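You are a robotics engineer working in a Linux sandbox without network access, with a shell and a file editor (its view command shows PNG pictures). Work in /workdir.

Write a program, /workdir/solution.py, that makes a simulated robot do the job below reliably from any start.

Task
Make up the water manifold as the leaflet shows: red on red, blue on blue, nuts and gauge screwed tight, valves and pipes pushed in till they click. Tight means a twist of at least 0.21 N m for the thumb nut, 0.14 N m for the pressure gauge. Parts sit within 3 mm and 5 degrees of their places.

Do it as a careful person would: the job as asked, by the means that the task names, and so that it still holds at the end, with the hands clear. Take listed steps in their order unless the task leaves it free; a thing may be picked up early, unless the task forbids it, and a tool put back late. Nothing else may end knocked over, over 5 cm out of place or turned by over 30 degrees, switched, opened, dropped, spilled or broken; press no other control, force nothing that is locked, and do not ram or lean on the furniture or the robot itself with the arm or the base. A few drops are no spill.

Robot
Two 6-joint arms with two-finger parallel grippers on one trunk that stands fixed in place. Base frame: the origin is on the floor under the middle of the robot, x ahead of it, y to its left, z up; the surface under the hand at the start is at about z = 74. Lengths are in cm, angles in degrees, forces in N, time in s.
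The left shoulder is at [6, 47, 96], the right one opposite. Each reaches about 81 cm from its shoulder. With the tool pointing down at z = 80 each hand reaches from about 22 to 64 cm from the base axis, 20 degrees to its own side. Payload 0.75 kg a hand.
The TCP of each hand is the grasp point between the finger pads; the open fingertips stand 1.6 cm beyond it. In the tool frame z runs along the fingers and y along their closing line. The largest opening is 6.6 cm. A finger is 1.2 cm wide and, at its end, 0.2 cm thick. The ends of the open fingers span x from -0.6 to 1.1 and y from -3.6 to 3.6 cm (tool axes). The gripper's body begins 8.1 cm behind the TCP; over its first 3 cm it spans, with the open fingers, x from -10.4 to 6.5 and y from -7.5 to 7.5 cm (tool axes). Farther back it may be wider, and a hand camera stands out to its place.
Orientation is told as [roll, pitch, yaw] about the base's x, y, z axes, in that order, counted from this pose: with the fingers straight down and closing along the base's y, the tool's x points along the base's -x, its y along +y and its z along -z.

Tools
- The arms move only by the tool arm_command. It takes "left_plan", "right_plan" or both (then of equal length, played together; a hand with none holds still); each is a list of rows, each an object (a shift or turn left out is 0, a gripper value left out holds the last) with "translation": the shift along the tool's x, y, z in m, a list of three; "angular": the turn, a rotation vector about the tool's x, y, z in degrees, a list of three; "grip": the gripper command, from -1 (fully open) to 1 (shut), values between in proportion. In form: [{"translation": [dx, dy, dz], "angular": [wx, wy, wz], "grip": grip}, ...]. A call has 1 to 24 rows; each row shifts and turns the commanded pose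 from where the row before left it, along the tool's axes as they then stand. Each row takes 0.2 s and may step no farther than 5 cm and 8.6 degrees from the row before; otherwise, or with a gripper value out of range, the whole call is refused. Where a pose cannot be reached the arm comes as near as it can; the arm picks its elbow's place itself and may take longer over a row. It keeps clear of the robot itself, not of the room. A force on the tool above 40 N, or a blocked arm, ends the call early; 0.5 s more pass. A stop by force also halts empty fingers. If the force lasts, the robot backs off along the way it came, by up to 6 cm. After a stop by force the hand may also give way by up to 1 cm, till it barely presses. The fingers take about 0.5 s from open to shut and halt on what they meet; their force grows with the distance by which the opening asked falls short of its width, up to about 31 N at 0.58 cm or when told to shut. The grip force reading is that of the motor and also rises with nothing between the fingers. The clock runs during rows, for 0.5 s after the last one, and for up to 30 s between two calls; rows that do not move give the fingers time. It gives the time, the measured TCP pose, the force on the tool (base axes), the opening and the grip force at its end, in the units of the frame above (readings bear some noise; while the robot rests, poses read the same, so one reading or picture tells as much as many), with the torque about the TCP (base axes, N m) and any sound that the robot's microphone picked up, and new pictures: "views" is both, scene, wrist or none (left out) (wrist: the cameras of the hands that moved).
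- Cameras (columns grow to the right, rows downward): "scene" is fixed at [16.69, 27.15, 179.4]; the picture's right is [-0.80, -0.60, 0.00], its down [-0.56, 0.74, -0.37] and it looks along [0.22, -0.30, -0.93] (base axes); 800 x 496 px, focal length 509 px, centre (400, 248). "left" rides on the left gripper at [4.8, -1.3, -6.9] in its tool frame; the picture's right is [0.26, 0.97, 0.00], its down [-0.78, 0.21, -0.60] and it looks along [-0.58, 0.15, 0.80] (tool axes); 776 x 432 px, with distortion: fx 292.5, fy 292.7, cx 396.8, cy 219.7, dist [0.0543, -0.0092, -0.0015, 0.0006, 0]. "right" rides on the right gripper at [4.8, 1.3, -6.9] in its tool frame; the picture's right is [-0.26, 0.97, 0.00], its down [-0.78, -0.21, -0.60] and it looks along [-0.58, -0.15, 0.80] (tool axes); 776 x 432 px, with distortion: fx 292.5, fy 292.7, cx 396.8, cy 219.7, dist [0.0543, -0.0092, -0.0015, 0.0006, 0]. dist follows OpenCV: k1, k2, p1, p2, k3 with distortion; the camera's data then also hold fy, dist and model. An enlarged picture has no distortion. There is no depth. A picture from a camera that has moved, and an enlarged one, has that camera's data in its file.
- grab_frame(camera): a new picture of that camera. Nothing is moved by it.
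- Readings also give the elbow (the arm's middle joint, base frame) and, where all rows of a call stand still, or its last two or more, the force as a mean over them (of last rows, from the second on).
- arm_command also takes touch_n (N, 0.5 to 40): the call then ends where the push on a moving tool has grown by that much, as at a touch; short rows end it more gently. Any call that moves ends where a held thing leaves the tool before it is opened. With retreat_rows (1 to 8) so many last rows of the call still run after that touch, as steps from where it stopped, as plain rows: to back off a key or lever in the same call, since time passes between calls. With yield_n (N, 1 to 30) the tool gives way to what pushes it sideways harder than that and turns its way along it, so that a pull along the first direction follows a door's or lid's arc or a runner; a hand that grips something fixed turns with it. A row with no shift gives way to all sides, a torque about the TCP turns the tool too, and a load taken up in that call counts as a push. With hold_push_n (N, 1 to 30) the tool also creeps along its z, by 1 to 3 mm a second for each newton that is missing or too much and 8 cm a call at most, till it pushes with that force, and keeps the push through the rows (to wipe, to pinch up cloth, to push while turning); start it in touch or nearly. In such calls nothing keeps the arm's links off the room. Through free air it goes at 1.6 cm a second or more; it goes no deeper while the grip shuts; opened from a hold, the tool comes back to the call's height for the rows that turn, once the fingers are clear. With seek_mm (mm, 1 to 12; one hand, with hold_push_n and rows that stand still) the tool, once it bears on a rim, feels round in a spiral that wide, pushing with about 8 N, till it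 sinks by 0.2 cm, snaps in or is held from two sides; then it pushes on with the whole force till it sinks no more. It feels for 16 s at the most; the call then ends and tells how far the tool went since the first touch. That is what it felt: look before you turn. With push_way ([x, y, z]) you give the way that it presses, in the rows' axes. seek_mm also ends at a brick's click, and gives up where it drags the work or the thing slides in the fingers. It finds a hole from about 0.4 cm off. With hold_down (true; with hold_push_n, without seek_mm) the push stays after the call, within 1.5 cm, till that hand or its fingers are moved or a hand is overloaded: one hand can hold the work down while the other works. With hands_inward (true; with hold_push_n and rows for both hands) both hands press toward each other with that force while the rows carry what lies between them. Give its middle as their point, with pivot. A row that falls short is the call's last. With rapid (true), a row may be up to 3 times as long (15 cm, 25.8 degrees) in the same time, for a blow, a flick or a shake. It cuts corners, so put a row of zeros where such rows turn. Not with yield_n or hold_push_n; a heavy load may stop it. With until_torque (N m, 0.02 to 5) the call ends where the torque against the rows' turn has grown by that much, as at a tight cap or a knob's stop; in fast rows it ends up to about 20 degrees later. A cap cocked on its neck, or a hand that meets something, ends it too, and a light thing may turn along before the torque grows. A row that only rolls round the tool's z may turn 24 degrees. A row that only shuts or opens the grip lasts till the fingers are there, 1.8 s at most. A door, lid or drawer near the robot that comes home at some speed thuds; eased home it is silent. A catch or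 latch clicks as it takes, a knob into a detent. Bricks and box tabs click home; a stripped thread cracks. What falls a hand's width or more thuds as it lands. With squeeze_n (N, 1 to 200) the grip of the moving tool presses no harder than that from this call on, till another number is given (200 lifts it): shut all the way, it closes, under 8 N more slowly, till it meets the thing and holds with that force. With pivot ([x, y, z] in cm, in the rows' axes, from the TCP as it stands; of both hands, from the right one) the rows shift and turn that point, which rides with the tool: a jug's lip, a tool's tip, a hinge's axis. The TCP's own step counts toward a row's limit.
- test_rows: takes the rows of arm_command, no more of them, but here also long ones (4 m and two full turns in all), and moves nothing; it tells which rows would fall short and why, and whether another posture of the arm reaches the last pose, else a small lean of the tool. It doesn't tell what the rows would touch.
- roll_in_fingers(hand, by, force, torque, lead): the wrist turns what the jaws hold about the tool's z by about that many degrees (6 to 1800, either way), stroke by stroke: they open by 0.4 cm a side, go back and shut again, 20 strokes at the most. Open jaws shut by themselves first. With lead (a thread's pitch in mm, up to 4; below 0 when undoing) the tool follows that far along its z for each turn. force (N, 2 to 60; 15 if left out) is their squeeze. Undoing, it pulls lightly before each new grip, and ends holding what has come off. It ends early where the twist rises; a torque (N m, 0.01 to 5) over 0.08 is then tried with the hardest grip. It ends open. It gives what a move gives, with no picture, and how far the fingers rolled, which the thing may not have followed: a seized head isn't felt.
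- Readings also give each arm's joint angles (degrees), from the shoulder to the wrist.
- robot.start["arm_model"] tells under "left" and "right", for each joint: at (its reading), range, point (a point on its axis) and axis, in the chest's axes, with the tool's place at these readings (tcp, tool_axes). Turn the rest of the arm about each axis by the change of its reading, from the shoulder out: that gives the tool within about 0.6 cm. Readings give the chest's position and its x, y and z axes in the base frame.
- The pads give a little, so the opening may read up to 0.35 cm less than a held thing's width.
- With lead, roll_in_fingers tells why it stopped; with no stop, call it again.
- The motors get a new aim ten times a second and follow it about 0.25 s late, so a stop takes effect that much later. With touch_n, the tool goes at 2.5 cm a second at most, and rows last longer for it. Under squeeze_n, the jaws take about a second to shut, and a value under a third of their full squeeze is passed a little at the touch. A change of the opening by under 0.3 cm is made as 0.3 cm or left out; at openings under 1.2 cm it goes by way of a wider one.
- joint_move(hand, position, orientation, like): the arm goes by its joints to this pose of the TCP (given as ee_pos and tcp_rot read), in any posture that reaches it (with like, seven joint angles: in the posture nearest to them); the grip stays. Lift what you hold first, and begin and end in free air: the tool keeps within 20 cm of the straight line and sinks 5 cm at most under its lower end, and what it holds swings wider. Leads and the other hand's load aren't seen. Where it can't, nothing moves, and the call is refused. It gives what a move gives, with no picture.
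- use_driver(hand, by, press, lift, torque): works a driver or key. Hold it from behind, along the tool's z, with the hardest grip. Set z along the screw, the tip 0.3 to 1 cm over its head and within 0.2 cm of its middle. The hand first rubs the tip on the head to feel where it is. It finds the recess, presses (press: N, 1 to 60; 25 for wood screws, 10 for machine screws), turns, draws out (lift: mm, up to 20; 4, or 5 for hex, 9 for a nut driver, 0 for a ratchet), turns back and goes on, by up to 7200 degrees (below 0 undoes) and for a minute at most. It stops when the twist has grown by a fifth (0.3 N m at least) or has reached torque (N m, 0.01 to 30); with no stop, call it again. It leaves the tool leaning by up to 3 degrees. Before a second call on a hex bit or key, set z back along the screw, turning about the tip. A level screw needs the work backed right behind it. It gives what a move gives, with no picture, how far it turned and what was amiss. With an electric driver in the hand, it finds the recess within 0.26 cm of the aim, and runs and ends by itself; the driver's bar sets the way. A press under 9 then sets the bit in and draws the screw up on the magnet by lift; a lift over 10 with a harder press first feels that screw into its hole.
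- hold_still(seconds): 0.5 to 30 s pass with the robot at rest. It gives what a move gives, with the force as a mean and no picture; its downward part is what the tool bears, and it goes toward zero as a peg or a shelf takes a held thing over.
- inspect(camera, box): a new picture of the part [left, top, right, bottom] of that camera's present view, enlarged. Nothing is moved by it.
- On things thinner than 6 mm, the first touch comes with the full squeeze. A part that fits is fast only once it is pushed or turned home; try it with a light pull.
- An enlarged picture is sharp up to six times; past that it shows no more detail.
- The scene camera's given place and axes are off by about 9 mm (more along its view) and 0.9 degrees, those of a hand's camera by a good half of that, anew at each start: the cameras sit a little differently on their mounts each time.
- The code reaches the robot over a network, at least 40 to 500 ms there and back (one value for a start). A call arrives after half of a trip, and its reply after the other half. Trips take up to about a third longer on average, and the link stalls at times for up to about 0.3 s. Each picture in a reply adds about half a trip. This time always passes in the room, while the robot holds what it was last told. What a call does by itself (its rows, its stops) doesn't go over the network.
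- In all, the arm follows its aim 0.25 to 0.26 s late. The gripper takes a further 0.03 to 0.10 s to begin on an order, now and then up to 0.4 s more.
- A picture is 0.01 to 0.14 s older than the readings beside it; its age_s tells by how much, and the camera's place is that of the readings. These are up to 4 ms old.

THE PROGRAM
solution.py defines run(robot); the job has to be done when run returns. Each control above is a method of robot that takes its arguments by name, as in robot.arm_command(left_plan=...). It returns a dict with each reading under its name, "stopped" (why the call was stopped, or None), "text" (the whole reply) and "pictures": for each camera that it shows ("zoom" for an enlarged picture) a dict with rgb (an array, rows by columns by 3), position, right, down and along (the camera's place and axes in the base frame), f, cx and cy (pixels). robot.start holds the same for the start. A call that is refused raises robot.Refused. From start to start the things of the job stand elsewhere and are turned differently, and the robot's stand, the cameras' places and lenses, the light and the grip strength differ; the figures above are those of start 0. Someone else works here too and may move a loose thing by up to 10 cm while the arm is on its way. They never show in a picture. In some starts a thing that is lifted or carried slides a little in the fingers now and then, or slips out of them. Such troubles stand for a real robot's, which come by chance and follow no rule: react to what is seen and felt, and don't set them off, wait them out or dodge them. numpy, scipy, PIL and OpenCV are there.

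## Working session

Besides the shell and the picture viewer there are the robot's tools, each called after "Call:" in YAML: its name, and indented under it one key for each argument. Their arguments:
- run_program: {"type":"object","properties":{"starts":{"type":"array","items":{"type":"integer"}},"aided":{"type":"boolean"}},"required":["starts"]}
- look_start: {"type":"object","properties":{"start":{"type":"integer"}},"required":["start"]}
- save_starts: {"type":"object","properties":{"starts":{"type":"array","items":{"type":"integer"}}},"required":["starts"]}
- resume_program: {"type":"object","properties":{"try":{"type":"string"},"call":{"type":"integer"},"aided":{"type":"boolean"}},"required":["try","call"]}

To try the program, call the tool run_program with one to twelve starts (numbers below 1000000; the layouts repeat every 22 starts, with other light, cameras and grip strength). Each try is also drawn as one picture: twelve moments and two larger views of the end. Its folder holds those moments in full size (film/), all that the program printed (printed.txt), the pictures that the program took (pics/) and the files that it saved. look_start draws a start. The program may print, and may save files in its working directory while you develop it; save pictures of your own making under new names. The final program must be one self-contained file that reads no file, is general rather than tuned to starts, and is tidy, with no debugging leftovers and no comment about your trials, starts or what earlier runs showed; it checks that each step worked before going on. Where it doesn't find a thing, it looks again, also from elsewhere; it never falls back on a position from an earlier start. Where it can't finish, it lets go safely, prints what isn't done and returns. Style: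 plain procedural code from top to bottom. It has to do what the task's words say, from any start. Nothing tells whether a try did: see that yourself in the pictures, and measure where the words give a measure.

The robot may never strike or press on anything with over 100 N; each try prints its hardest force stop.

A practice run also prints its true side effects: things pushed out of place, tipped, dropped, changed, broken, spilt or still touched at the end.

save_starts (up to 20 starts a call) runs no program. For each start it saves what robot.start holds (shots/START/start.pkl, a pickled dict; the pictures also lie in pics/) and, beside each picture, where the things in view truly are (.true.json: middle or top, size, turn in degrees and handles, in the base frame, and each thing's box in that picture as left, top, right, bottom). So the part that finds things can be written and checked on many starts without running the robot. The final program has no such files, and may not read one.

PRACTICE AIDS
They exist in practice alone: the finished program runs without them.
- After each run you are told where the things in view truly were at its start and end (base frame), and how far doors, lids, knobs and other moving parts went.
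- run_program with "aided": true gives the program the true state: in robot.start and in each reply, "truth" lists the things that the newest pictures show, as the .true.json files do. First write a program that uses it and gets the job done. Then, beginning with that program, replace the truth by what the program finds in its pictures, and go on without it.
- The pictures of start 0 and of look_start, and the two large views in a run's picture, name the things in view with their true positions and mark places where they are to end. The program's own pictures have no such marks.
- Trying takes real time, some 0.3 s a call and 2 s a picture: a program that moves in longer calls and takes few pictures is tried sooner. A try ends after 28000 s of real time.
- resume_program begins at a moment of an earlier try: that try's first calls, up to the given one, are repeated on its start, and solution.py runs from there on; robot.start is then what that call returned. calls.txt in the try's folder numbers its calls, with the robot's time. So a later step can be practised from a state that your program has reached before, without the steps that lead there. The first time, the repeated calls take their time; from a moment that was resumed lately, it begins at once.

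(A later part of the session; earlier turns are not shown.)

```bash
cd /workdir && cat src/j_skills.py
```

```text
# ---------------------------------------------------------------- taking and putting parts

LOAD, STROKE, SAG_MARGIN, TWIST_MARGIN = {'header': 1.0}, 150, 1.5, 0.13
LEAD_IN = {'nut': 0.57, 'gauge': 0.42}  # how far a part sinks before its thread begins
FINGERTIP, FIRM_SLACK = np.array([0.33, 0, 1.6]), np.array([0.08, 0.08, 0.2, 0.6, 0.6, 0])


def look_at(job, arm, thing, slack=None, member=None):
    """Looks at a thing, and more widely if it isn't found well at once. Gives the view.

    The board or tray in which a part stands is looked for too, and so is a member of the thing's group.
    """
    outer = [(root_of(thing), slack_of(root_of(thing)))] * (thing.depth > 0)
    focus = outer + [(thing, slack_of(thing) if slack is None else np.array(slack))]
    focus += [(member, 0.35 * slack_of(member))] if member else []
    for widening, enough in ((1, WELL_SEEN), (3, SEEN)):
        view = look(job, arm, [(other, widening * spread) for other, spread in focus])
        if view.shares[len(outer)] > enough:
            return view
    if thing.kind == 'tray':
        return view
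    if thing.kind not in BASES and not (thing.seat and thing.seat.done):
        lose(thing)
    raise Setback(f'the {name_of(thing)} is not where it was')


def hover_height(job, arm, tool, least, opening):
    """How far above a tool pose the hand and its load are safe even if they arrive a little off."""
    rises = np.arange(least, 16, 0.5)
    gaps = load_clearance(make_room(standing(job)), arm, np.array([shifted(tool, Z * (rise - 1.2)) for rise in rises]), opening)
    return rises[np.argmax(np.r_[gaps[:-1] > 1.3, True])]


def approach(job, route):
    """Brings the open hand over a part and looks where that truly lies; tells whether the grasp still serves.

    A header's ports look alike from near by, so one that has moved is looked for anew.
    """
    arm, part, hold = route.arm, route.part, route.hold
    planned = part.pose = part.pose @ route.spin
    park_other(job, arm)
    arm.target, opening = planned @ hold, opening_for(part.kind, hold)
    opening -= NARROWING * (arm_clearance(route.room, arm, arm.target[None], opening)[0] <= 0.1)
    top = apply(planned, skin_of(part.kind, part.colour))[:, 2].max()
    rise = hover_height(job, arm, arm.target, np.clip(top + 0.7 - apply(arm.target, FINGERTIP)[2], 2, 7), opening)
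    travel(job, arm, raised(arm, arm.target, rise + SAG_MARGIN))
    set_opening(job, arm, opening)
    for _ in range(4):
        look_at(job, arm, part)
        if part.kind == 'header' and gap(part.pose, planned)[0] > 1.0:
            lose(part)
            raise Setback(f'the {name_of(part)} has moved')
        if gap(part.pose, planned)[0] > 1.5:
            return False
        above = raised(arm, part.pose @ hold, rise)
        far = miss_of(arm, above) > 0.8
        settle(job, arm, above, 0.15)
        if not far:
            break
    return np.isfinite(grasp_costs(room_without(job, part), arm, part, part.pose, hold[None])[0])


def grip(job, route):
    """Lowers the open fingers round a part, guided by the hand camera, and shuts them."""
    arm, part, hold = route.arm, route.part, route.hold
    deeper = Z * -0.35 * (part.kind == 'valve' and is_lying(part))
    if (tool_pose(arm) - part.pose @ hold)[2, 3] > RISE + 1.5:
        settle(job, arm, shifted(part.pose @ hold, Z * RISE), 0.2)
    glide(job, arm, shifted(part.pose @ hold, Z * 0.3), step=0.8)
    look_at(job, arm, part)
    settle(job, arm, shifted(part.pose @ hold, deeper), 0.12)
    if miss_of(arm, part.pose @ hold) > 0.45:
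        raise Setback(f'the fingers did not get round the {name_of(part)}')
    set_opening(job, arm, 0, squeeze_n=200)
    debug('gripped', arm.width, base_twist(part.pose @ hold, tool_pose(arm)))  #dbg
    if abs(arm.width + 0.05 - width_for(part.kind, hold)) > 0.4:
        raise Setback(f'the fingers missed the {name_of(part)}')
    arm.hold = inverse(tool_pose(arm)) @ part.pose
    arm.hold[1, 3] -= apply(arm.hold @ hold, PAD)[1]


def reach_for(job, parts, goals):
    """Plans how to bring one of the parts to one of the goals, and grips that part. Gives the route."""
    for _ in range(4):
        route = best_route(job, parts, goals)
        say('route', name_of(route.part), route.arm.name, route.cost, route.part.pose[:3, 3], 'lean', angle_between((route.part.pose @ route.spin @ route.hold)[:3, 2], -Z))  #dbg
        if approach(job, route):
            grip(job, route)
            route.arm.held = route.part
            return route
    raise Setback(f'the hand did not get over the {name_of(parts[0])}')


def check_load(job, arm, view):
    still_held(arm)
    if not see_held(job, arm, view):
        raise Setback(f'the {name_of(arm.held)} is not seen in the hand')


def lift(job, arm):
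    """Lifts the gripped part out of its place and looks how it sits in the hand."""
    part = arm.held
    above = shifted(tool_pose(arm), Z * (part.depth + 1.8))
    arm.origin = make_place(part.base, inverse(part.base.pose) @ part.pose, part.depth)
    lift_off(part)
    arm.lag_covariance = arm.lag_covariance + lag_doubt(LOAD.get(part.kind, 0.3))
    glide(job, arm, above, step=0.8)
    settle(job, arm, above, 0.4)
    check_load(job, arm, look(job, arm))


def tool_over(arm, place, spin, rise):
    return shifted(pose_of(place) @ spin, Z * rise) @ inverse(arm.hold)


def height_over(arm, place):
    return (arm.held.pose[:3, 3] - pose_of(place)[:3, 3])[2]


def look_at_place(job, arm, place):
    view = look_at(job, arm, root_of(place.base), member=place.base.base and place.base) if place.depth else look(job, arm)
    check_load(job, arm, view)


def aim(job, arm, place, spin, rise, tolerance):
    """Brings the held part to this height over its place by looking and correcting."""
    for _ in range(4):
        look_at_place(job, arm, place)
        goal = tool_over(arm, place, spin, rise)
        miss = miss_of(arm, goal)
        debug('aim', miss)  #dbg
        settle(job, arm, goal, tolerance)
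        if miss < 3 * tolerance:
            break


def lower(job, arm, place, spin, rise):
    """Lowers the held part gently; gives how much too high it stays."""
    glide(job, arm, tool_over(arm, place, spin, rise), step=0.4, free=False)
    debug('lower to', rise, 'at', height_over(arm, place), base_twist(tool_over(arm, place, spin, rise), tool_pose(arm)), joint_lag(arm) - arm.bias)  #dbg
    return height_over(arm, place) - rise


def give_of(arm, joints):
    """How far the soft joints, and with them the tool, give under an upward force of 1 N."""
    rise = jacobian(arm.shoulder, joints)[2]
    give = np.degrees(rise) / 100 / STIFFNESS
    return give, rise @ give


def wiggle(job, arm, place, spin, rise):
    """Presses the held part lightly on its place and feels round in a small spiral; gives how much too high it stays."""
    height, sway = height_over(arm, place), 9 * (arm.held.kind == 'bar')
    goal, (give, tool_give) = tool_over(arm, place, spin, height), give_of(arm, arm.joints)
    offsets = [turn(Z * 60 * row) @ X * radius for row, radius in enumerate(np.linspace(0.15, 0.4, 18))] + [0 * X]
    path = [about(pose(pose_of(place)[:3, 3]), np.r_[offset, Z * sway * offset[0]]) @ goal for offset in offsets]
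    follow(job, arm, [joints_to_read(arm, tool) - give / tool_give * min(height - rise, 1.2) for tool in path], free=False)
    debug('wiggle to', rise, 'at', height_over(arm, place), base_twist(tool_over(arm, place, spin, rise), tool_pose(arm)), joint_lag(arm) - arm.bias)  #dbg
    return lower(job, arm, place, spin, rise) if height_over(arm, place) < height - 0.25 else height_over(arm, place) - rise


def start_thread(job, arm, place):
    """Turns the held part a little, in any hold, so that its thread can catch."""
    glide(job, arm, about(pose(pose_of(place)[:3, 3]), (0, 0, -0.3, 0, 0, -12)) @ tool_pose(arm), step=0.8, free=False)


def withstands_pull(job, arm):
    before = tool_pose(arm)
    glide(job, arm, shifted(before, Z * 0.9), step=0.4, free=False)
    debug('pull rose', (tool_pose(arm) - before)[2, 3])  #dbg
    caught = (tool_pose(arm) - before)[2, 3] < 0.4
    if caught:
        glide(job, arm, before, free=False)
    return caught


def meets_thread(job, arm, place, spin):
    """Lowers the held nut or gauge onto its thread; feels round where it meets the rim, and straightens it where it tilts."""
    sunk = False
    for move in (lower, wiggle, lower):
        (lower if sunk else move)(job, arm, place, spin, place.depth - LEAD_IN[arm.held.kind] - 0.25)
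        look_at_place(job, arm, place)
        debug('sunk', place.depth - height_over(arm, place), 'tilt', angle_between(arm.held.pose[:3, 2], Z), (arm.held.pose - pose_of(place))[:2, 3])  #dbg
        offset = (arm.held.pose - pose_of(place))[:3, 3]
        sunk = offset[2] < place.depth - LEAD_IN[arm.held.kind] / 2 and norm(offset[:2]) < 0.3
        upright = angle_between(arm.held.pose[:3, 2], Z) < 3.5
        if (upright and (sunk or move is wiggle)) or not can_reach(arm, tool_over(arm, place, spin, 0)):
            break
    return sunk and upright


def goes_in(job, arm, place, spin):
    """Lowers the held part into its place and feels round where it meets the rim; tells whether it went in."""
    if place.seat and arm.held.kind in TIGHT:
        return meets_thread(job, arm, place, spin)
    return any(move(job, arm, place, spin, place.depth - 0.8) < 0.45 for move in (lower, wiggle))


def viewing_pose(arm, point):
    """A tool pose from which the hand camera looks down on a point."""
    way = (point - arm.shoulder) * (1, 1, 0)
    spot = arm.shoulder + unit(way) * np.clip(norm(way) - 14, 25, 50)
    return pose(spot, tool_rotation(azimuth_of(way)))


def get_bearings(job, arm):
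    """Learns the errors of an arm's readings from its own fingertips and from views of its tray and the board."""
    for width in (3.0, OPEN):
        set_opening(job, arm, width)
        calibrate_camera(job, arm)
    for thing in (min(of_kind(job, 'tray'), key=lambda tray: norm(centre_of(tray) - arm.shoulder)), of_kind(job, 'board')[0]):
        travel(job, arm, viewing_pose(arm, centre_of(thing)))
        if look(job, arm).share < SEEN:
            raise Setback(f'the {arm.name} hand camera does not see the {name_of(thing)}')
    park(job, arm)
    arm.has_bearings = True


def enter(job, arm, place, spin):
    """Starts the held part in its place; where it lands on the rim it is tried again, then a little to each side."""
    arm.target, hold = tool_over(arm, place, spin, 0), arm.hold
    travel(job, arm, raised(arm, arm.target, hover_height(job, arm, arm.target, place.depth + 1.5, arm.width) + SAG_MARGIN))
    aim(job, arm, place, spin, place.depth + 1.5, 0.2)
    for attempt in range(6):
        offset = turn(Z * 90 * attempt) @ X * 0.17 * (attempt > 1)
        aside = make_place(place.base, shifted(place.at, offset), place.depth, seat=place.seat)
        aim(job, arm, aside, spin, place.depth + 0.4, 0.1)
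        if place.depth == 0 or goes_in(job, arm, aside, spin):
            return
        glide(job, arm, shifted(tool_pose(arm), Z * (place.depth + 0.6 - height_over(arm, place))), step=0.5)
        if gap(hold, arm.hold)[1] > (15 if can_reach(arm, tool_over(arm, place, spin, 0)) else 6):
            break
    raise Setback(f'the {name_of(arm.held)} did not go in')


def set_down(job, arm, place, spin):
    """Lowers the held part all the way into a place that it has entered, easing it where it sticks."""
    if place.seat and arm.held.kind == 'bar':
        aim(job, arm, place, spin, 1.3, 0.15)
    for _ in range(3):
        if place.depth == 0 or arm.held.kind in SUNK:
            lower(job, arm, place, spin, -0.5)
            return
        if any(move(job, arm, place, spin, -0.5) < 0.85 for move in (lower, wiggle)):
            return
        aim(job, arm, place, spin, 1.3, 0.1)


def let_go(job, arm, place):
    part = arm.held
    set_opening(job, arm, opening_for(part.kind, inverse(arm.hold)))
    come_to_rest(part, place)
    arm.held = None
    arm.lag_covariance = arm.lag_covariance + lag_doubt(LOAD.get(part.kind, 0.3))


def press(job, arm, goal, force):
    """Commands the joints beyond a tool pose by as much as gives this downward force there."""
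    joints, aim_now = joints_to_read(arm, goal), arm.joints + joint_lag(arm) - arm.bias
    return follow(job, arm, np.linspace(aim_now, joints - force * give_of(arm, joints)[0], 4)[1:], free=False)


def has_clicked(job):
    return 'snap' in job.heard or 'click' in job.heard


def push_home(job, arm, goal):
    """Pushes down at a tool pose, harder and harder till there is a click."""
    for force in (3, 9, 15, 21, 27, 32):
        reply = press(job, arm, goal, force)
        debug('press', force, base_twist(goal, tool_pose(arm)), joint_lag(arm) - arm.bias, reply[arm.name + '_force'], arm.width)  #dbg
        if has_clicked(job) or reply['short']:
            break
    press(job, arm, tool_pose(arm), 0)
    return has_clicked(job)


def push_on_top(job, arm, part):
    """Pushes a part home with the shut fingertips on its top, where the pads have slid along it."""
    def tips_over(rise):
        return pose(part.pose[:3, 3] + Z * (part.shape.high[2] + rise), rotation) @ pose(-FINGERTIP)

    rotation = tool_pose(arm)[:3, :3]
    glide(job, arm, shifted(tool_pose(arm), Z * (tips_over(2.0) - tool_pose(arm))[2, 3]), step=0.8)
    for rise in (2.0, 1.0):
        settle(job, arm, tips_over(rise), 0.12)
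        look_at(job, arm, part, FIRM_SLACK)
    settle(job, arm, tips_over(1.0), 0.2)
    set_opening(job, arm, 0)
    settle(job, arm, tips_over(0.6), 0.1)
    glide(job, arm, tips_over(-1.0 * (part.kind == 'valve')), step=0.4, free=False)
    push_home(job, arm, shifted(tips_over(0), Z * (tool_pose(arm) - tips_over(0))[2, 3]))
    glide(job, arm, tips_over(1.0), step=0.8)
    set_opening(job, arm, 4.0)
    return has_clicked(job)


def swivel(job, arm, place):
    """Turns the held valve in its socket till its handle points as the leaflet shows; it may roll in the fingers at first."""
    before, extra = np.inf, 0
    for _ in range(8):
        look_at_place(job, arm, place)
        error = yaw_of(inverse(pose_of(place)) @ arm.held.pose)
        extra = (extra + 1) * (abs(error - before) < 0.3 * abs(error))
        goal = about(pose_of(place), (0, 0, 0, 0, 0, -error - np.copysign(extra, error))) @ tool_pose(arm)
        debug('swivel', error, height_over(arm, place), extra)  #dbg
        if abs(error) < 1.3 or not can_reach(arm, goal):
            return
        glide(job, arm, goal, free=False)
        before = error


def twirl(job, arm, angle, step, **options):
    """Rolls the upright hand about the middle of its fingertips, in 24 rows at most.

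    That point lies off the tool's axis, which the waist and the wrist make up for since they have little friction.
    """
    slope, commands = jacobian(arm.shoulder, arm.joints)[:2, [0, 4]], []
    for roll in np.linspace(0, angle, int(abs(angle) / step) + 2)[1:25]:
        joints = arm.joints + arm.bias
        joints[[0, 4]] += np.linalg.solve(slope, (arm.read[:3, :3] @ (FINGERTIP - turn(Z * roll) @ FINGERTIP))[:2])
        joints[5] += roll
        commands.append(forward(arm.shoulder, joints)[0])
    return send(job, arm, commands, rapid=step > 8.4, **options)


def centre_on(job, arm, part, place):
    """Looks how far a part is screwed in and sets the open hand upright on its axis; gives what is left to go."""
    look_at(job, arm, part, (0.04, 0.04, 0.25, 0.3, 0.3, 0))
    left, rotation = (part.pose - pose_of(place))[2, 3], tool_rotation(yaw_of(tool_pose(arm) @ pose(rotation=TOOL_DOWN)))
    tips = part.pose[:3, 3] + Z * {'nut': 0.62, 'gauge': 2.45}[part.kind]
    debug('centring, left', left, base_twist(pose(tips, rotation) @ pose(-FINGERTIP), tool_pose(arm)))  #dbg
    settle(job, arm, pose(tips, rotation) @ pose(-FINGERTIP), 0.16)
    return left


def twist_in(arm, reply):
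    return -np.dot(reply[arm.name + '_ft_torque'], arm.read[:3, 2])


def tighten(job, arm, wanted):
    """Twists the gripped part on, a little harder each time; tells whether it withstood the wanted twist twice."""
    angle, twists = 2.5, []
    while len(twists) < 7 and sum(twist > wanted for twist in twists) < 2:
        twists.append(twist_in(arm, twirl(job, arm, angle, 5)))
        angle += 0.5 * (twists[-1] < wanted + 0.04)
        debug('twist', twists[-1], arm.joints[5], joint_lag(arm)[5] - arm.bias[5], arm.width)  #dbg
    return sum(twist > wanted for twist in twists) == 2


def screw_down(job, arm, place):
    """Turns the held part down its thread stroke by stroke, slowly near the end; tells whether it got tight."""
    part, tight = arm.held, False
    let_go(job, arm, place)
    part.pose = shifted(pose_of(place), Z * (part.pose - pose_of(place))[2, 3])
    for stroke in range(18):
        twirl(job, arm, -STROKE - arm.joints[5], 24)
        left, seated = centre_on(job, arm, part, place), False
        set_opening(job, arm, 0, squeeze_n=200)
        while arm.joints[5] < STROKE - 20 and not seated:
            reply = twirl(job, arm, STROKE - arm.joints[5], 8.3 if left > 0.35 else 4.2, until_torque=0.18)
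            seated = reply['short'] or twist_in(arm, reply) > 0.25
            debug('stroke', stroke, seated, arm.joints[5], (tool_pose(arm) @ pose(FINGERTIP) - part.pose)[:3, 3], arm.width, reply[arm.name + '_ft_torque'])  #dbg
        tight = seated and tighten(job, arm, TIGHT[part.kind] + TWIST_MARGIN) and left < 0.45
        set_opening(job, arm, sum(GRIP[part.kind][:2]))
        if tight:
            break
        part.pose = shifted(part.pose, Z * -0.08)
    return tight


def make_fast(job, arm, place, spin):
    """Screws or pushes the held part home in its seat, and lets go. One that never clicks is tried with a light pull."""
    part, seat = arm.held, place.seat
    if part.kind in TIGHT:
        seat.fast = screw_down(job, arm, place)
        return
    rotation = part.pose[:3, :3]
    seat.fast = seat.fast or push_home(job, arm, tool_over(arm, place, spin, 0))
    part.pose = pose(pose_of(place)[:3, 3] + Z * max(height_over(arm, place), 0), rotation)
    arm.hold = inverse(tool_pose(arm)) @ part.pose
    still_held(arm)
    holds = not seat.fast and job.doubt >= 4 and withstands_pull(job, arm)
    if part.kind == 'valve':
        swivel(job, arm, place)
    let_go(job, arm, place)
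    seat.fast = seat.fast or push_on_top(job, arm, part) or holds


def finish(job, arm, place, spin):
    """Brings home a held part that has entered its place, lets go and looks how it sits."""
    part, seat = arm.held, place.seat
    only_started = seat and part.kind in TIGHT and not can_screw(inverse(arm.hold))
    fastened = seat and part.kind in (*TIGHT, *SUNK) and not only_started
    if fastened:
        come_to_rest(part, place)
        make_fast(job, arm, place, spin)
    elif only_started:
        start_thread(job, arm, place)
        let_go(job, arm, place)
    else:
        set_down(job, arm, place, spin)
        let_go(job, arm, place)
    glide(job, arm, shifted(tool_pose(arm), Z * 3), step=0.8)
    if not seat or only_started:
        part.pose = shifted(pose_of(place) @ spin, Z * (part.pose - pose_of(place))[2, 3] * bool(seat))
        look_at(job, arm, part)
        say('rested', name_of(part), pose_twist(inverse(pose_of(place) @ spin) @ part.pose))  #dbg
        return
    part.pose = pose_of(place) @ spin
    look_at(job, arm, part, np.r_[FIRM_SLACK[:5], slack_of(part)[5]])
    error = np.abs(pose_twist(inverse(pose_of(place) @ spin) @ part.pose))
    say('put', name_of(part), seat.fast, pose_twist(inverse(pose_of(place) @ spin) @ part.pose))  #dbg
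    if (fastened and not seat.fast) or error[:3].max() > 0.4 or error[3:].max() > 3.5:
        raise Setback(f'the {name_of(part)} is not home')
    if part.kind == 'valve' and hides_handle(inverse(arm.hold)) and job.doubt < 6:
        raise Setback(f'the handle of the {name_of(part)} is not seen')
    part.pose[2, 3], seat.done = pose_of(place)[2, 3], True


def put(job, arm, place, spin):
    job.heard = ''
    enter(job, arm, place, spin)
    save_state(job)  #dbg
    finish(job, arm, place, spin)


def carry(job, parts, goals):
    """Brings one of the parts to one of the goals, by way of rests where one grasp won't do."""
    for _ in range(5):
        route = reach_for(job, parts, goals)
        lift(job, route.arm)
        choice = best_place(route.arm, route)
        if not choice:
            raise Setback(f'the {name_of(route.part)} sits badly in the hand')
        put(job, route.arm, *choice)
        if any(choice[0] is goal for goal in goals):
            return
        parts = [route.part]
    raise Setback(f'the {name_of(parts[0])} did not get to its place')


def fill(job, seat):
    """Fills a seat, or finishes the part that is already in it."""
    place = place_of(job, seat)
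    if seat.part and seat.kind in (*TIGHT, *SUNK):
        arm = reach_for(job, [seat.part], [place]).arm
        job.heard, spins = '', grasps_of(seat.kind, seat.colour).spins
        finish(job, arm, place, min(spins, key=lambda spin: gap(pose_of(place) @ spin, seat.part.pose)[1]))
        return
    if not (seat.part or parts_for(job, seat)):
        raise Setback(f'no {name_of(seat)} is found')
    carry(job, [seat.part] if seat.part else (job.doubt < 4 and part_for(job, seat)) or parts_for(job, seat), [place])
```

```bash
cd /workdir && cat src/h_hands.py; cat dev/t4.py; cat dev/aid.py dev/wrap.py
```

```text
# ---------------------------------------------------------------- where the hands truly are

OFFSETS, SAG, MOUNT, FRAME, LOCAL = slice(0, 6), slice(6, 8), slice(8, 14), slice(14, 20), slice(20, 26)
ERROR_SPREAD = np.array([1.0, 1.0, 1.2, 2.8, 1.5, 2.8, 0.3, 0.5, 0.3, 0.3, 0.5, 0.35, 0.35, 0.35,
                         1.2, 1.2, 0.5, 0.2, 0.2, 0.6, 0.07, 0.07, 0.07, 0.15, 0.15, 0.15])
LOCAL_DOUBT = np.diag(np.r_[np.zeros(LOCAL.start), ERROR_SPREAD[LOCAL] ** 2])
# For each joint: how far its friction holds it back, how much that scatters, and how much a load changes it (degrees).
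PLAY, LAG_SCATTER = np.array([0.11, 1.15, 0.28, 0.12, 0.22, 0.12]), np.array([0.07, 0.12, 0.17, 0.12, 0.14, 0.13])
LAG_CHANGE = np.array([0.1, 1.2, 0.5, 0.2, 0.25, 0.1])
STIFFNESS = np.array([0.75, 2.3, 4.2, 1.36, 0.65, 0.18])  # N m per degree
TABLE_FRAME = pose((45, 0, TABLE))
OPEN, SEEN, WELL_SEEN = 6.6, 0.45, 0.62
FEET = {'header': [(-STUD_X, 0, 0), (STUD_X, 0, 0)], 'bar': [(0, -2, 0), (0, 2, 0)]}


class Setback(Exception):
    """A step did not work out."""


def read_pose(reply, name):
    return pose(reply[name + '_ee_pos'], Rotation.from_euler('xyz', reply[name + '_tcp_rot'], True).as_matrix() @ TOOL_DOWN)


def lag_doubt(share):
    return (share * LAG_CHANGE)[:, None, None] ** 2 * np.diag([1, 0.08])


def links_of(shoulder, tool):
    """Rough cylinders round an arm's upper arm, forearm and hand."""
    points = forward(shoulder, backward(shoulder, tool)[0])[1][[1, 2, 3, 5]]
    return [make_thing('link', (radius, round(norm(end - start))), pose(start, Rotation.align_vectors([end - start], [Z])[0].as_matrix()))
            for radius, start, end in zip((6, 5, 8), points, points[1:])]


def parking_pose(shoulder, eye):
    """A drawn-in pose at the robot's side in which the arm hides little of the table from the scene camera."""
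    def hidden(tool):
        return np.isfinite(cast(links_of(shoulder, tool), eye, rays)[0]).sum() // 4

    rays = unit(grid_over(np.arange(27, 75, 3), np.arange(-50, 66, 3), TABLE) - eye)
    azimuths = np.sign(shoulder[1]) * np.arange(60, 136, 15)
    return min([pose(shoulder + turn(Z * azimuth) @ (18, 0, 5), tool_rotation(azimuth)) for azimuth in azimuths], key=hidden)


def make_arm(start, name):
    """An arm: its readings, its commanded pose, its joints' friction and the errors of its readings."""
    shoulder, read = np.add(start['chest position'], start['arm_model'][name]['point'][1]), read_pose(start, name)
    return Record(name=name, side=np.sign(shoulder[1]), shoulder=shoulder, read=read, command=read,
                  joints=backward(shoulder, read)[0], width=start[name + '_gripper_width'],
                  mount=inverse(read) @ make_view(start['pictures'][name]).pose,
                  bias=np.zeros(6), play=PLAY.copy(), lag_covariance=lag_doubt(1.0),
                  errors=np.zeros(len(ERROR_SPREAD)), covariance=np.diag(ERROR_SPREAD ** 2), held=None, hold=None,
                  parking=parking_pose(shoulder, np.array(start['pictures']['scene']['position'])), origin=None, target=None, failures=[], has_bearings=False)


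def joint_errors(joints, errors):
    """How far the joints stand from their readings: a fixed offset, and a sag that grows with the reach."""
    upper, forearm = np.sin(np.radians([joints[1] + UPPER_BEND, joints[1] + joints[2]]))
    return errors[OFFSETS] + np.r_[0, errors[SAG] * (1.5 * upper + forearm - 1.8, forearm - 1), 0, 0, 0]


def tool_at(arm, joints, errors):
    tool = forward(arm.shoulder, joints + joint_errors(joints, errors))[0]
    return about(TABLE_FRAME, errors[FRAME]) @ tool @ twist_pose(errors[LOCAL])


def tool_pose(arm):
    return tool_at(arm, arm.joints, arm.errors)


def camera_pose(arm, errors):
    return tool_at(arm, arm.joints, errors) @ arm.mount @ twist_pose(errors[MOUNT])


def true_joints(arm, tools):
    """The true joint angles that bring the tool to these poses, and the reach that is left."""
    return backward(arm.shoulder, inverse(about(TABLE_FRAME, arm.errors[FRAME])) @ tools @ inverse(twist_pose(arm.errors[LOCAL])))


def joints_to_read(arm, tool):
    joints = true_joints(arm, tool)[0]
    return joints - joint_errors(joints, arm.errors)


def take_readings(job, reply):
    job.heard += str(reply.get('heard') or '')
    for arm in job.arms:
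        arm.read, arm.width = read_pose(reply, arm.name), reply[arm.name + '_gripper_width']
        before, arm.joints = arm.joints, backward(arm.shoulder, arm.read)[0]
        fading = np.ones(len(arm.errors))
        fading[LOCAL] = np.exp(-norm(arm.joints - before) / 30)
        arm.errors = arm.errors * fading
        arm.covariance = arm.covariance * np.outer(fading, fading) + np.diag((1 - fading ** 2) * ERROR_SPREAD ** 2)
        if arm.held:
            arm.held.pose = tool_pose(arm) @ arm.hold


def learn_errors(arm, view, camera, frame, things, freedoms, others, wide):
    """Fits the things to a hand camera's view and corrects the arm's errors by it (a Kalman filter).

    camera gives that camera's pose among the things for any errors. A poor fit is tried again with a less sure hand.
    """
    def fit_with(covariance):
        expected = slope @ covariance @ slope.T
        unsure = bool((np.sqrt(np.diag(expected)) > np.repeat([0.2, 0.4], 3)).any())
        return fit(view, things, [freedom(things, frame, np.linalg.cholesky(expected))] + freedoms, others, [0] * unsure + wide)

    view.pose = camera(arm.errors)
    nudged = [camera(arm.errors + 0.01 * nudge) @ inverse(view.pose) for nudge in np.eye(len(arm.errors))]
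    slope = np.array([pose_twist(inverse(frame) @ move @ frame) / 0.01 for move in nudged]).T
    result = fit_with(arm.covariance)
    if result.count > 60 and result.share < WELL_SEEN:
        second = fit_with(arm.covariance + 25 * LOCAL_DOUBT)
        debug('  second fit', result.share, second.share)  #dbg
        if second.share > max(result.share + 0.1, 0.55):
            result, arm.covariance = second, arm.covariance + 25 * LOCAL_DOUBT
    result.good = result.count > 60 and result.share > SEEN
    if result.good:
        expected = slope @ arm.covariance @ slope.T
        gain = arm.covariance @ slope.T @ inverse(expected)
        left = 0.9 * result.covariance + 0.1 * inverse(inverse(expected) + np.diag([1e2] * 3 + [25.0] * 3))
        arm.errors = arm.errors + gain @ pose_twist(inverse(frame) @ inverse(result.moves[0]) @ frame)
        arm.covariance = arm.covariance + gain @ (left - expected) @ gain.T
        view.pose = inverse(result.moves[0]) @ view.pose
    return result


def fingers_of(arm, tool, kind='finger'):
    return [make_thing(kind, side, tool @ pose(Y * side * arm.width / 2)) for side in (-1, 1)]


def hand_view(job, arm):
    return make_view(send(job, arm, [arm.command], views='wrist')['pictures'][arm.name])


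def calibrate_camera(job, arm):
    """Finds how the hand camera sits on its mount from the fingertips in its picture."""
    tips = fingers_of(arm, np.eye(4), 'fingertip')
    return learn_errors(arm, hand_view(job, arm), lambda errors: arm.mount @ twist_pose(errors[MOUNT]), np.eye(4),
                        tips, [], [], []).good


def standing(job):
    return [thing for thing in without(job.things, [arm.held for arm in job.arms]) if not is_lost(thing)]


def group_of(job, thing):
    """The thing and all that rests on it."""
    resting = without([other for other in job.things if other.base is thing], [arm.held for arm in job.arms])
    return [thing] + [member for other in resting for member in group_of(job, other)]


def room_without(job, thing):
    return make_room(without(standing(job), group_of(job, thing)))


def top_down(job):
    """The things on the table, each before those that rest on it."""
    return [member for thing in standing(job) if thing.base is None for member in group_of(job, thing) if member.kind != 'table']


def move_group(job, thing, move):
    for member in group_of(job, thing):
        member.pose = move @ member.pose


def slack_of(thing):
    """How far a thing may lie from where it was seen last: shifts and turns about its middle."""
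    if thing.kind in (*BASES, 'header', 'bar'):
        return np.array([0.25, 0.25, 0, 0, 0, 2.0 if thing.kind == 'bar' else 0.6])
    if thing.pose[2, 2] < 0.9:
        return np.array([0.3, 0.3, 0.05, 3.0, 3.0, 3.0])
    tilt, rise = 0.8 * (thing.kind != 'nut'), 0.08 * (thing.depth > 0 and not (thing.seat and thing.seat.done))
    return np.array([0.25, 0.25, rise, tilt, tilt, 5.0 * (thing.kind == 'valve')])


def look(job, arm, focus=()):
    """Takes a picture with the hand camera and corrects the hand's pose by it, and the places of the things in focus.

    focus lists things with their slack, each before those that rest on it. Gives the view with the share of all
    edges that were found, and with that share for each thing in focus.
    """
    view, things, tool = hand_view(job, arm), standing(job), tool_pose(arm)
    arm.covariance = arm.covariance + LOCAL_DOUBT / 3
    loose, slacks = top_down(job), {id(thing): slack for thing, slack in focus}
    freedoms = [freedom(group_of(job, thing), pose(centre_of(thing)), slacks.get(id(thing), 0.35 * slack_of(thing)))
                for thing in loose]
    result = learn_errors(arm, view, lambda errors: camera_pose(arm, errors), tool, things, freedoms,
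                          fingers_of(arm, tool) + [arm.held] * bool(arm.held), [1 + index_of(loose, thing) for thing, _ in focus])
    if arm.held:
        arm.held.pose = tool_pose(arm) @ arm.hold
    debug('look', result.count, result.share, base_twist(tool, tool_pose(arm)))  #dbg
    snap(view, [Record(shape=t.shape, pose=inverse(result.moves[0]) @ p) for t, p in zip(things, result.poses)], fingers_of(arm, tool_pose(arm)) + [arm.held] * bool(arm.held))  #dbg
    view.share, view.shares = result.share * result.good, []
    for thing, _ in focus:
        group = [index_of(things, other) for other in group_of(job, thing)]
        count = result.counts[group].sum()
        view.shares.append(result.shares[group] @ result.counts[group] / count if result.good and count >= 15 else 0.0)
        found = inverse(result.moves[0]) @ result.poses[group[0]]
        debug('  focus', thing.kind, count, view.shares[-1], base_twist(thing.pose, found))  #dbg
        if min(view.shares) > SEEN:
            move_group(job, thing, found @ inverse(thing.pose))
    return view


def see_held(job, arm, view):
    """Finds how the part sits between the fingers, near to where it sat or else farther off; tells whether it is seen."""
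    def fit_within(slack):
        return fit(view, [part], [freedom([part], tool @ pose(PAD), slack * spread)], standing(job) + fingers_of(arm, tool), [0])

    tool, part = tool_pose(arm), arm.held
    view.pose = camera_pose(arm, arm.errors)
    spread = np.c_[np.diag([0.15, 0.03, 0.15, 0.5, 2.5, 0.5]), np.r_[0, 0, 0, 2.5 * arm.hold[:3, :3] @ GRIP[part.kind][2]]]
    spread = np.linalg.cholesky(spread @ spread.T)
    result = fit_within(1)
    if result.share < 0.86:
        wide = fit_within(4)
        debug('  wide', result.count, result.share, wide.count, wide.share)  #dbg
        if wide.share > result.share + 0.1 and wide.count > 0.7 * result.count * (result.share > SEEN):
            result = wide
    seen = result.count >= 15 and result.share > SEEN
    debug('held', result.count, result.share, pose_twist(inverse(tool @ pose(PAD)) @ result.moves[0] @ tool @ pose(PAD)))  #dbg
    if seen:
        part.pose, arm.hold = result.poses[0], inverse(tool) @ result.poses[0]
    snap(view, [part], standing(job) + fingers_of(arm, tool), 'h')  #dbg
    return seen


# ---------------------------------------------------------------- moving the hands

def forget_command(arm):
    """Goes on from the measured pose after the robot has changed the commanded one by itself."""
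    arm.command, arm.bias, arm.lag_covariance = arm.read, np.zeros(6), lag_doubt(1.0) + np.diag([0.3, 0])


def send(job, arm, commands, grip=None, **options):
    """Plays commanded poses as rows, till their end or a stop."""
    rows = []
    for command in commands:
        twist = base_twist(arm.command, command)
        count = int(max(norm(twist[:3]) / 4.9, norm(twist[3:]) / 8.4) / (3 if options.get('rapid') else 1)) + 1
        for _ in range(count):
            before, arm.command = arm.command, twisted(arm.command, twist / count)
            step = pose_twist(inverse(before) @ arm.command)
            rows.append({'translation': (step[:3] / 100).tolist(), 'angular': step[3:].tolist()})
    if grip is not None:
        rows[0]['grip'] = grip
    for first in range(0, len(rows), 24):
        reply = job.robot.arm_command(**{arm.name + '_plan': rows[first:first + 24]}, **options)
        take_readings(job, reply)
        reply['short'] = bool(reply['stopped']) or any('out of reach' in key for key in reply)
        if reply['short']:
            forget_command(arm)
            break
    return reply


def joint_lag(arm):
    return backward(arm.shoulder, arm.command)[0] - arm.joints


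def follow(job, arm, path, free=True, **options):
    """Moves through joint readings. Each joint is commanded ahead by as much as its friction holds it back."""
    start, way, commands = arm.joints, np.zeros(6), []
    for before, joints in zip([start, *path], path):
        way = np.clip(way + (joints - before) / 0.12, -1, 1)
        commands.append(forward(arm.shoulder, np.clip(joints + arm.bias + way * arm.play, JOINT_LOW, JOINT_HIGH))[0])
    reply = send(job, arm, commands + commands[-1:], **options)
    arm.lag_covariance = arm.lag_covariance + lag_doubt(min(0.05 + np.abs(arm.joints - start).max() / 40, 1))
    if free and not reply['short']:
        debug('  lag', arm.name[0], arm.joints.round(0), way.round(0), joint_lag(arm), arm.bias, arm.held and arm.held.kind)  #dbg
        learn_lag(arm, way)
    return reply


def learn_lag(arm, way):
    """Corrects each joint's sag and friction by how far it stayed behind its command (a Kalman filter)."""
    slope = np.c_[np.ones(6), way] * (np.abs(way) > 0.9)[:, None]
    across = np.einsum('jab,jb->ja', arm.lag_covariance, slope)
    gain = across / ((across * slope).sum(1) + LAG_SCATTER ** 2)[:, None]
    change = gain * (joint_lag(arm) - arm.bias - way * arm.play)[:, None]
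    arm.bias, arm.play = arm.bias + change[:, 0], np.clip(arm.play + change[:, 1], 0.4 * PLAY, 2 * PLAY)
    arm.lag_covariance = arm.lag_covariance - gain[:, :, None] * across[:, None]


def eased(count):
    """Fractions of a way that start and end gently."""
    return 0.5 - 0.5 * np.cos(np.pi * np.arange(1, count + 1) / count)


def glide(job, arm, goal, step=1.5, **options):
    """Moves the tool along a straight line."""
    start = tool_pose(arm)
    twist = base_twist(start, goal)
    count = int(max(norm(twist[:3]) / step, norm(twist[3:]) / (3 * step))) + 1
    return follow(job, arm, [joints_to_read(arm, twisted(start, twist * share)) for share in eased(count)], **options)


def miss_of(arm, goal):
    """How far the hand, or the foot of the part in it, is from a goal in cm; height and turn count for less."""
    tool, points = tool_pose(arm), apply(arm.hold, FEET.get(arm.held.kind, [(0, 0, 0)])) if arm.held else PAD[None]
    offsets = (apply(tool, points) - apply(goal, points)) * (1, 1, 0.4)
    return np.hypot(norm(offsets, axis=1).max(), gap(tool, goal)[1] / 15)


def settle(job, arm, goal, tolerance):
    """Glides to a goal and corrects what the readings show to be missing."""
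    for _ in range(4):
        if miss_of(arm, goal) < tolerance:
            break
        glide(job, arm, goal)
        debug('  settle', miss_of(arm, goal), base_twist(goal, tool_pose(arm)))  #dbg


def grip_for(width):
    return float(np.clip(1 - 2 * width / OPEN, -1, 1))


def set_opening(job, arm, width, **options):
    return send(job, arm, [arm.command], grip=grip_for(width), **options)


def raised(arm, tool, rise):
    """The tool's pose so much higher, drawn in toward the shoulder as far as the reach asks."""
    wrist = tool[:3, 3] - HAND_LENGTH * tool[:3, 2] - arm.shoulder
    allowed = np.sqrt(max(max(norm(wrist), 56) ** 2 - (wrist[2] + rise) ** 2, 400))
    return shifted(tool, np.r_[min(allowed - norm(wrist[:2]), 0) * unit(wrist[:2]), rise])


def load_clearance(room, arm, tools, opening):
    """The gap between the room's things and the hand with what it holds."""
    gaps = arm_clearance(room, arm, tools, opening)
    if arm.held:
        gaps = np.minimum(gaps, clearance(room, spread_out(tools @ arm.hold, skin_of(arm.held.kind, arm.held.colour)), 0.2))
    return gaps


def paced(path, tools):
    """A path of joint readings cut into rows that start and end gently."""
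    lengths = np.r_[0, np.cumsum([max(np.divide(gap(a, b), (3.0, 7.5))) + 1e-6 for a, b in zip(tools, tools[1:])])]
    count = int(lengths[-1]) + 4
    speeds = np.minimum(np.minimum(np.arange(count), np.arange(count)[::-1]) + 0.5, 3)
    return np.array([np.interp(np.cumsum(speeds) / speeds.sum() * lengths[-1], lengths, column) for column in path.T]).T


def way_over(room, arm, goal):
    """The lowest way up, across and down to a tool pose that keeps well clear of the room's things."""
    start = tool_pose(arm)
    for height in max(start[2, 3], goal[2, 3]) + np.arange(0, 33, 3.0):
        up, down = (np.unwrap([joints_to_read(arm, raised(arm, end, rise)) for rise in np.linspace(0, height - end[2, 3], 8)],
                              period=360, axis=0) for end in (start, goal))
        path = np.clip(np.r_[up, np.linspace(up[-1], down[-1], 40), down[::-1]], JOINT_LOW + 2, JOINT_HIGH - 2)
        tools = np.array([tool_at(arm, joints, arm.errors) for joints in path])
        gaps = load_clearance(room, arm, tools, arm.width)
        if load_clearance(room, arm, pose(Z * -2.0) @ tools[8:-8], arm.width).min() > 2.0 and gaps.min() > min(gaps[0], gaps[-1], 1) - 0.3:
            return paced(path, tools)
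    raise Setback('no clear way for the arm was found')


def still_held(arm):
    if arm.held and arm.width < min(width_for(arm.held.kind, inverse(arm.hold)), GRIP[arm.held.kind][0]) - 0.6:
        part, arm.held = arm.held, None
        lose(part)
        raise Setback(f'the {name_of(part)} slipped out of the fingers')


def travel(job, arm, goal):
    room = make_room(standing(job))
    for _ in range(3):
        reply = follow(job, arm, way_over(room, arm, goal))
        still_held(arm)
        if not reply['short']:
            return
    raise Setback('the arm was stopped on its way')


def is_parked(arm):
    return gap(tool_pose(arm), arm.parking)[0] < 6


def park(job, arm):
    if not is_parked(arm):
        travel(job, arm, arm.parking)
    arm.target = None


def park_other(job, arm):
    park(job, without(job.arms, [arm])[0])


exec(open('/workdir/dev/lib2.py').read())
if '-v' not in sys.argv: debug=lambda *a:None
say=lambda *a:print(*map(fmt,a))
def state(p):
    return load_state(Record(),p.replace(':','/state_')+'.pkl')
def why(job,part):
    room,g=room_without(job,part),grasps_of(part.kind,part.colour)
    holds=(g.spins[:,None]@g.tools).reshape(-1,4,4); tools=part.pose@holds
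    print(name_of(part),part.pose[:3,3],'axis',part.pose[:3,2],'y',part.pose[:3,1])
    for arm in job.arms:
        j,left=true_joints(arm,tools); r=reach_costs(arm,tools); c=grasp_costs(room,arm,part,part.pose,holds)
        gaps=arm_clearance(room,arm,tools,opening_for(part.kind,holds)); own=own_clearance(part,part.pose,holds)
        print(' ',arm.name,'dist %.1f'%norm((centre_of(part)-arm.shoulder)[:2]),'az %.0f'%azimuth_of(centre_of(part)-arm.shoulder),'axis az %.0f'%azimuth_of(part.pose[:3,2]),'n',len(holds),'reachable',np.isfinite(r).sum(),'clear',((gaps>.1)&(own>.03)).sum(),'both',np.isfinite(c).sum(), 'best left of clear',left[(gaps>.1)&(own>.03)].max(initial=-99).round(1))
        for i in np.argsort(c)[:4]:
            if np.isfinite(c[i]): print('    cost',c[i].round(1),'lean',angle_between(tools[i][:3,2],-Z).round(),'pad',apply(holds[i],PAD),'left',left[i].round(1))

import pickle, time
np.set_printoptions(precision=2, suppress=True, linewidth=200)
LOG = []
class Proxy:
    def __init__(s, robot): PROXY[0] = s; s.r = robot; s.start = robot.start; s.Refused = robot.Refused; s.n = 0; s.t = 0
    def __getattr__(s, name):
        def call(**k):
            r = getattr(s.r, name)(**k); s.n += 1; s.t = r.get('time_s', s.t)
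            LOG.append((name, k, {a: b for a, b in r.items() if a != 'pictures'}))
            if r.get('stopped') or r.get('heard'): say(name, 'stopped:', r.get('stopped'), 'heard:', r.get('heard'))
            return r
        return call
KIND = {'manifold backboard': 'board', 'hot header': 'header', 'cold header': 'header', 'clamp bar': 'bar', 'shutoff valve': 'valve', 'branch pipe': 'pipe', 'thumb nut': 'nut'}
def world_from_truth(truth):
    g = lambda n: [t for t in truth if t['name'] == n][0]
    things = [make_thing('table', None, pose((0, 0, 74)))]
    b = g('manifold backboard'); things.append(make_thing('board', None, flat_pose(*b['centre'][:2], 74, b['yaw'])))
    for n, c in (('hot header', RED), ('cold header', BLUE)):
        h = g(n); tray = make_thing('tray', c, flat_pose(*h['centre'][:2], 74, h['yaw']) @ pose((-.65, 0, 0))); things.append(tray)
        for kind, slot, hole in tray_slots(c):
            t = make_thing(kind, c if kind in ('header', 'valve', 'pipe') else None, tray.pose @ slot); t.base = tray; things.append(t)
    return things
def overlay(view, group, others=(), scale=1):
    im = cv2.resize(view.rgb, None, fx=scale, fy=scale, interpolation=cv2.INTER_CUBIC) if scale != 1 else view.rgb.copy()
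    e = visible_edges(view, group, others, most=4000)
    if len(e.points):
        o, s = edge_offsets(view, e, 2)
        ok = ((np.abs(o) < 1.3) & (s > 0)).any(1)
        for u, k in zip(e.pixels, ok):
            c = ((u + .5) * scale - .5)
            cv2.circle(im, (int(c[0] * 16), int(c[1] * 16)), 10 if scale < 2 else 16, (0, 255, 0) if k else (255, 0, 255), -1, cv2.LINE_AA, 4)
    return im
def zoom_at(job, arm, point, half=40):
    cam = camera_pose(arm, arm.errors); p = job.robot.start['pictures'][arm.name]
    u = cv2.projectPoints(apply(inverse(cam), point)[None].astype(float), np.zeros(3), np.zeros(3), np.array([[p['f'], 0, p['cx']], [0, p['fy'], p['cy']], [0, 0, 1]]), np.array(p['dist']))[0].ravel()
    b = [int(np.clip(u[0] - half * 1.8, 0, 776 - half * 3.6)), int(np.clip(u[1] - half, 0, 432 - half * 2))]
    v = make_view(job.robot.inspect(camera=arm.name, box=b + [b[0] + int(half * 3.6), b[1] + 2 * half])['pictures']['zoom'])
    v.pose = cam @ inverse(arm.read @ arm.mount) @ v.pose
    return v

import sys
DBG = open('debug.txt', 'w') if 'OFFLINE' not in globals() else sys.stdout
PROXY = [None]
def fmt(a):
    if isinstance(a, float): return '%.2f' % a
    return str(a)
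def debug(*a):
    p = PROXY[0]
    print(f'#{p.n} {p.t:.0f}s' if p else '', *map(fmt, a), file=DBG, flush=True)
def say(*a):
    p = PROXY[0]
    debug('==', *a)
    if a[0] == 'SETBACK': SETBACKS.append(f'#{p.n} {str(a[1])[:60]}' if p else '')
SETBACKS = []
SHAPES = {id(shape_of(k, c)): (k, c) for k in SOLIDS if k != 'link' for c in ((RED, BLUE) if k in ('header', 'valve', 'pipe', 'tray') else (-1, 1) if 'finger' in k else (None,))}
def snap(view, group, others=(), more=None):
    if PROXY[0]:
        raw = view.rgb
        with open('cases.pkl', 'ab') as f: pickle.dump((PROXY[0].n, more, view.pose, [(getattr(t, 'kind', None) or SHAPES[id(t.shape)][0], getattr(t, 'colour', None) or SHAPES[id(t.shape)][1], t.pose) for t in group], [(t.kind, t.colour, t.pose) for t in others], LOG[-1][2].get('truth')), f)
        if more: view.rgb = getattr(view, 'drawn', raw)
        view.drawn = overlay(view, group, others); view.rgb = raw
        cv2.imwrite(f'v{PROXY[0].n:04d}.jpg', view.drawn[..., ::-1], [1, 85])
def save_state(job):
    r, job.robot = job.robot, None
    pickle.dump(job, open(f'state_{r.n}.pkl', 'wb')); job.robot = r
def load_state(robot, path):
    job = pickle.load(open('/workdir/runs/' + path, 'rb')); job.robot = robot; job.heard = ''
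    robot.n = int(path.split('_')[-1][:-4])
    for t in job.things: t.shape = shape_of(t.kind, t.colour); t.pose = pose(t.pose[:3, 3], Rotation.from_matrix(t.pose[:3, :3]).as_matrix())
    for a in job.arms:
        if not hasattr(a, 'parking'): a.parking = parking_pose(a.shoulder, job.camera[:3, 3])
        if not hasattr(a, 'failures'): a.failures, a.target = [], None
        if not hasattr(a, 'lag_covariance'): a.lag_covariance = lag_doubt(.5); a.play = PLAY.copy()
    return job


_run, _print = run, print
def print(*a, **k):
    if k: return _print(*a, **k)
    if not str(a[0]).startswith('Trying'): _print(*[str(x)[:150] for x in a])
def run(robot):
    p = Proxy(robot)
    try:
        _run(p)
    finally:
        pickle.dump(LOG, open('log.pkl', 'wb'))
        _print('cpu %.0f' % time.process_time(), len(SETBACKS), 'setbacks:', '; '.join(SETBACKS[:5]))
```

```bash
cd /workdir && for d in runs/03[0-3]*; do grep -h "trial .*\(tray\|board\)" $d/debug.txt | head -3 | awk -v d=$(basename $d) '{ if ($4=="board") printf "%s board %s/%s sh %s | ", (NR==1?d:""), $7,$8,$9; else printf "%s %s %s/%s sh %s | ", (NR==1?d:""), $4,$8,$9,$10} END {print ""}'; done
```

```text
032_start53 red 9.07/9.20 sh 0.97 | 
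033_start223 board 269.15/189.27 sh 0.89 |  red 180.25/275.66 sh 0.75 |  blue 79.16/154.52 sh 0.74 | 
033_start48 board 285.50/247.87 sh 0.67 |  red 174.39/277.96 sh 0.53 |  blue 137.87/394.56 sh 0.41 | 
033_start49 board 129.84/233.92 sh 0.79 |  red 159.18/265.49 sh 0.41 |  blue 90.59/484.63 sh 0.58 | 
033_start52 board 323.62/205.18 sh 0.99 |  blue 179.70/284.20 sh 0.62 |  red 117.37/183.13 sh 0.80 | 
033_start53 board 342.09/221.33 sh 0.92 |  red 106.67/175.56 sh 0.66 |  blue 97.62/209.11 sh 0.52 | 
033_start54 board 288.74/199.64 sh 0.97 |  blue 107.98/310.36 sh 0.58 |  red 79.62/165.77 sh 0.61 | 
033_start56 board 252.71/225.00 sh 0.48 |  red 111.67/194.44 sh 0.50 |  blue 19.72/265.61 sh 0.37 | 
033_start58 board 334.69/212.84 sh 0.95 |  red 94.76/174.34 sh 0.55 |  blue 72.94/266.93 sh 0.64 | 
033_start60 board 341.03/229.67 sh 0.99 |  red 123.44/163.54 sh 0.83 |  blue 106.65/267.83 sh 0.65 | 
033_start61 board 325.09/208.67 sh 0.78 |  red 126.15/188.49 sh 0.63 |  blue 123.28/250.79 sh 0.55 | 
033_start62 board 316.60/215.59 sh 0.56 |  red 124.44/177.79 sh 0.53 |  blue 49.19/246.06 sh 0.37 | 
033_start66 board 302.46/231.22 sh 0.72 |  red 123.27/188.13 sh 0.77 |  blue 53.05/226.27 sh 0.42 | 
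```

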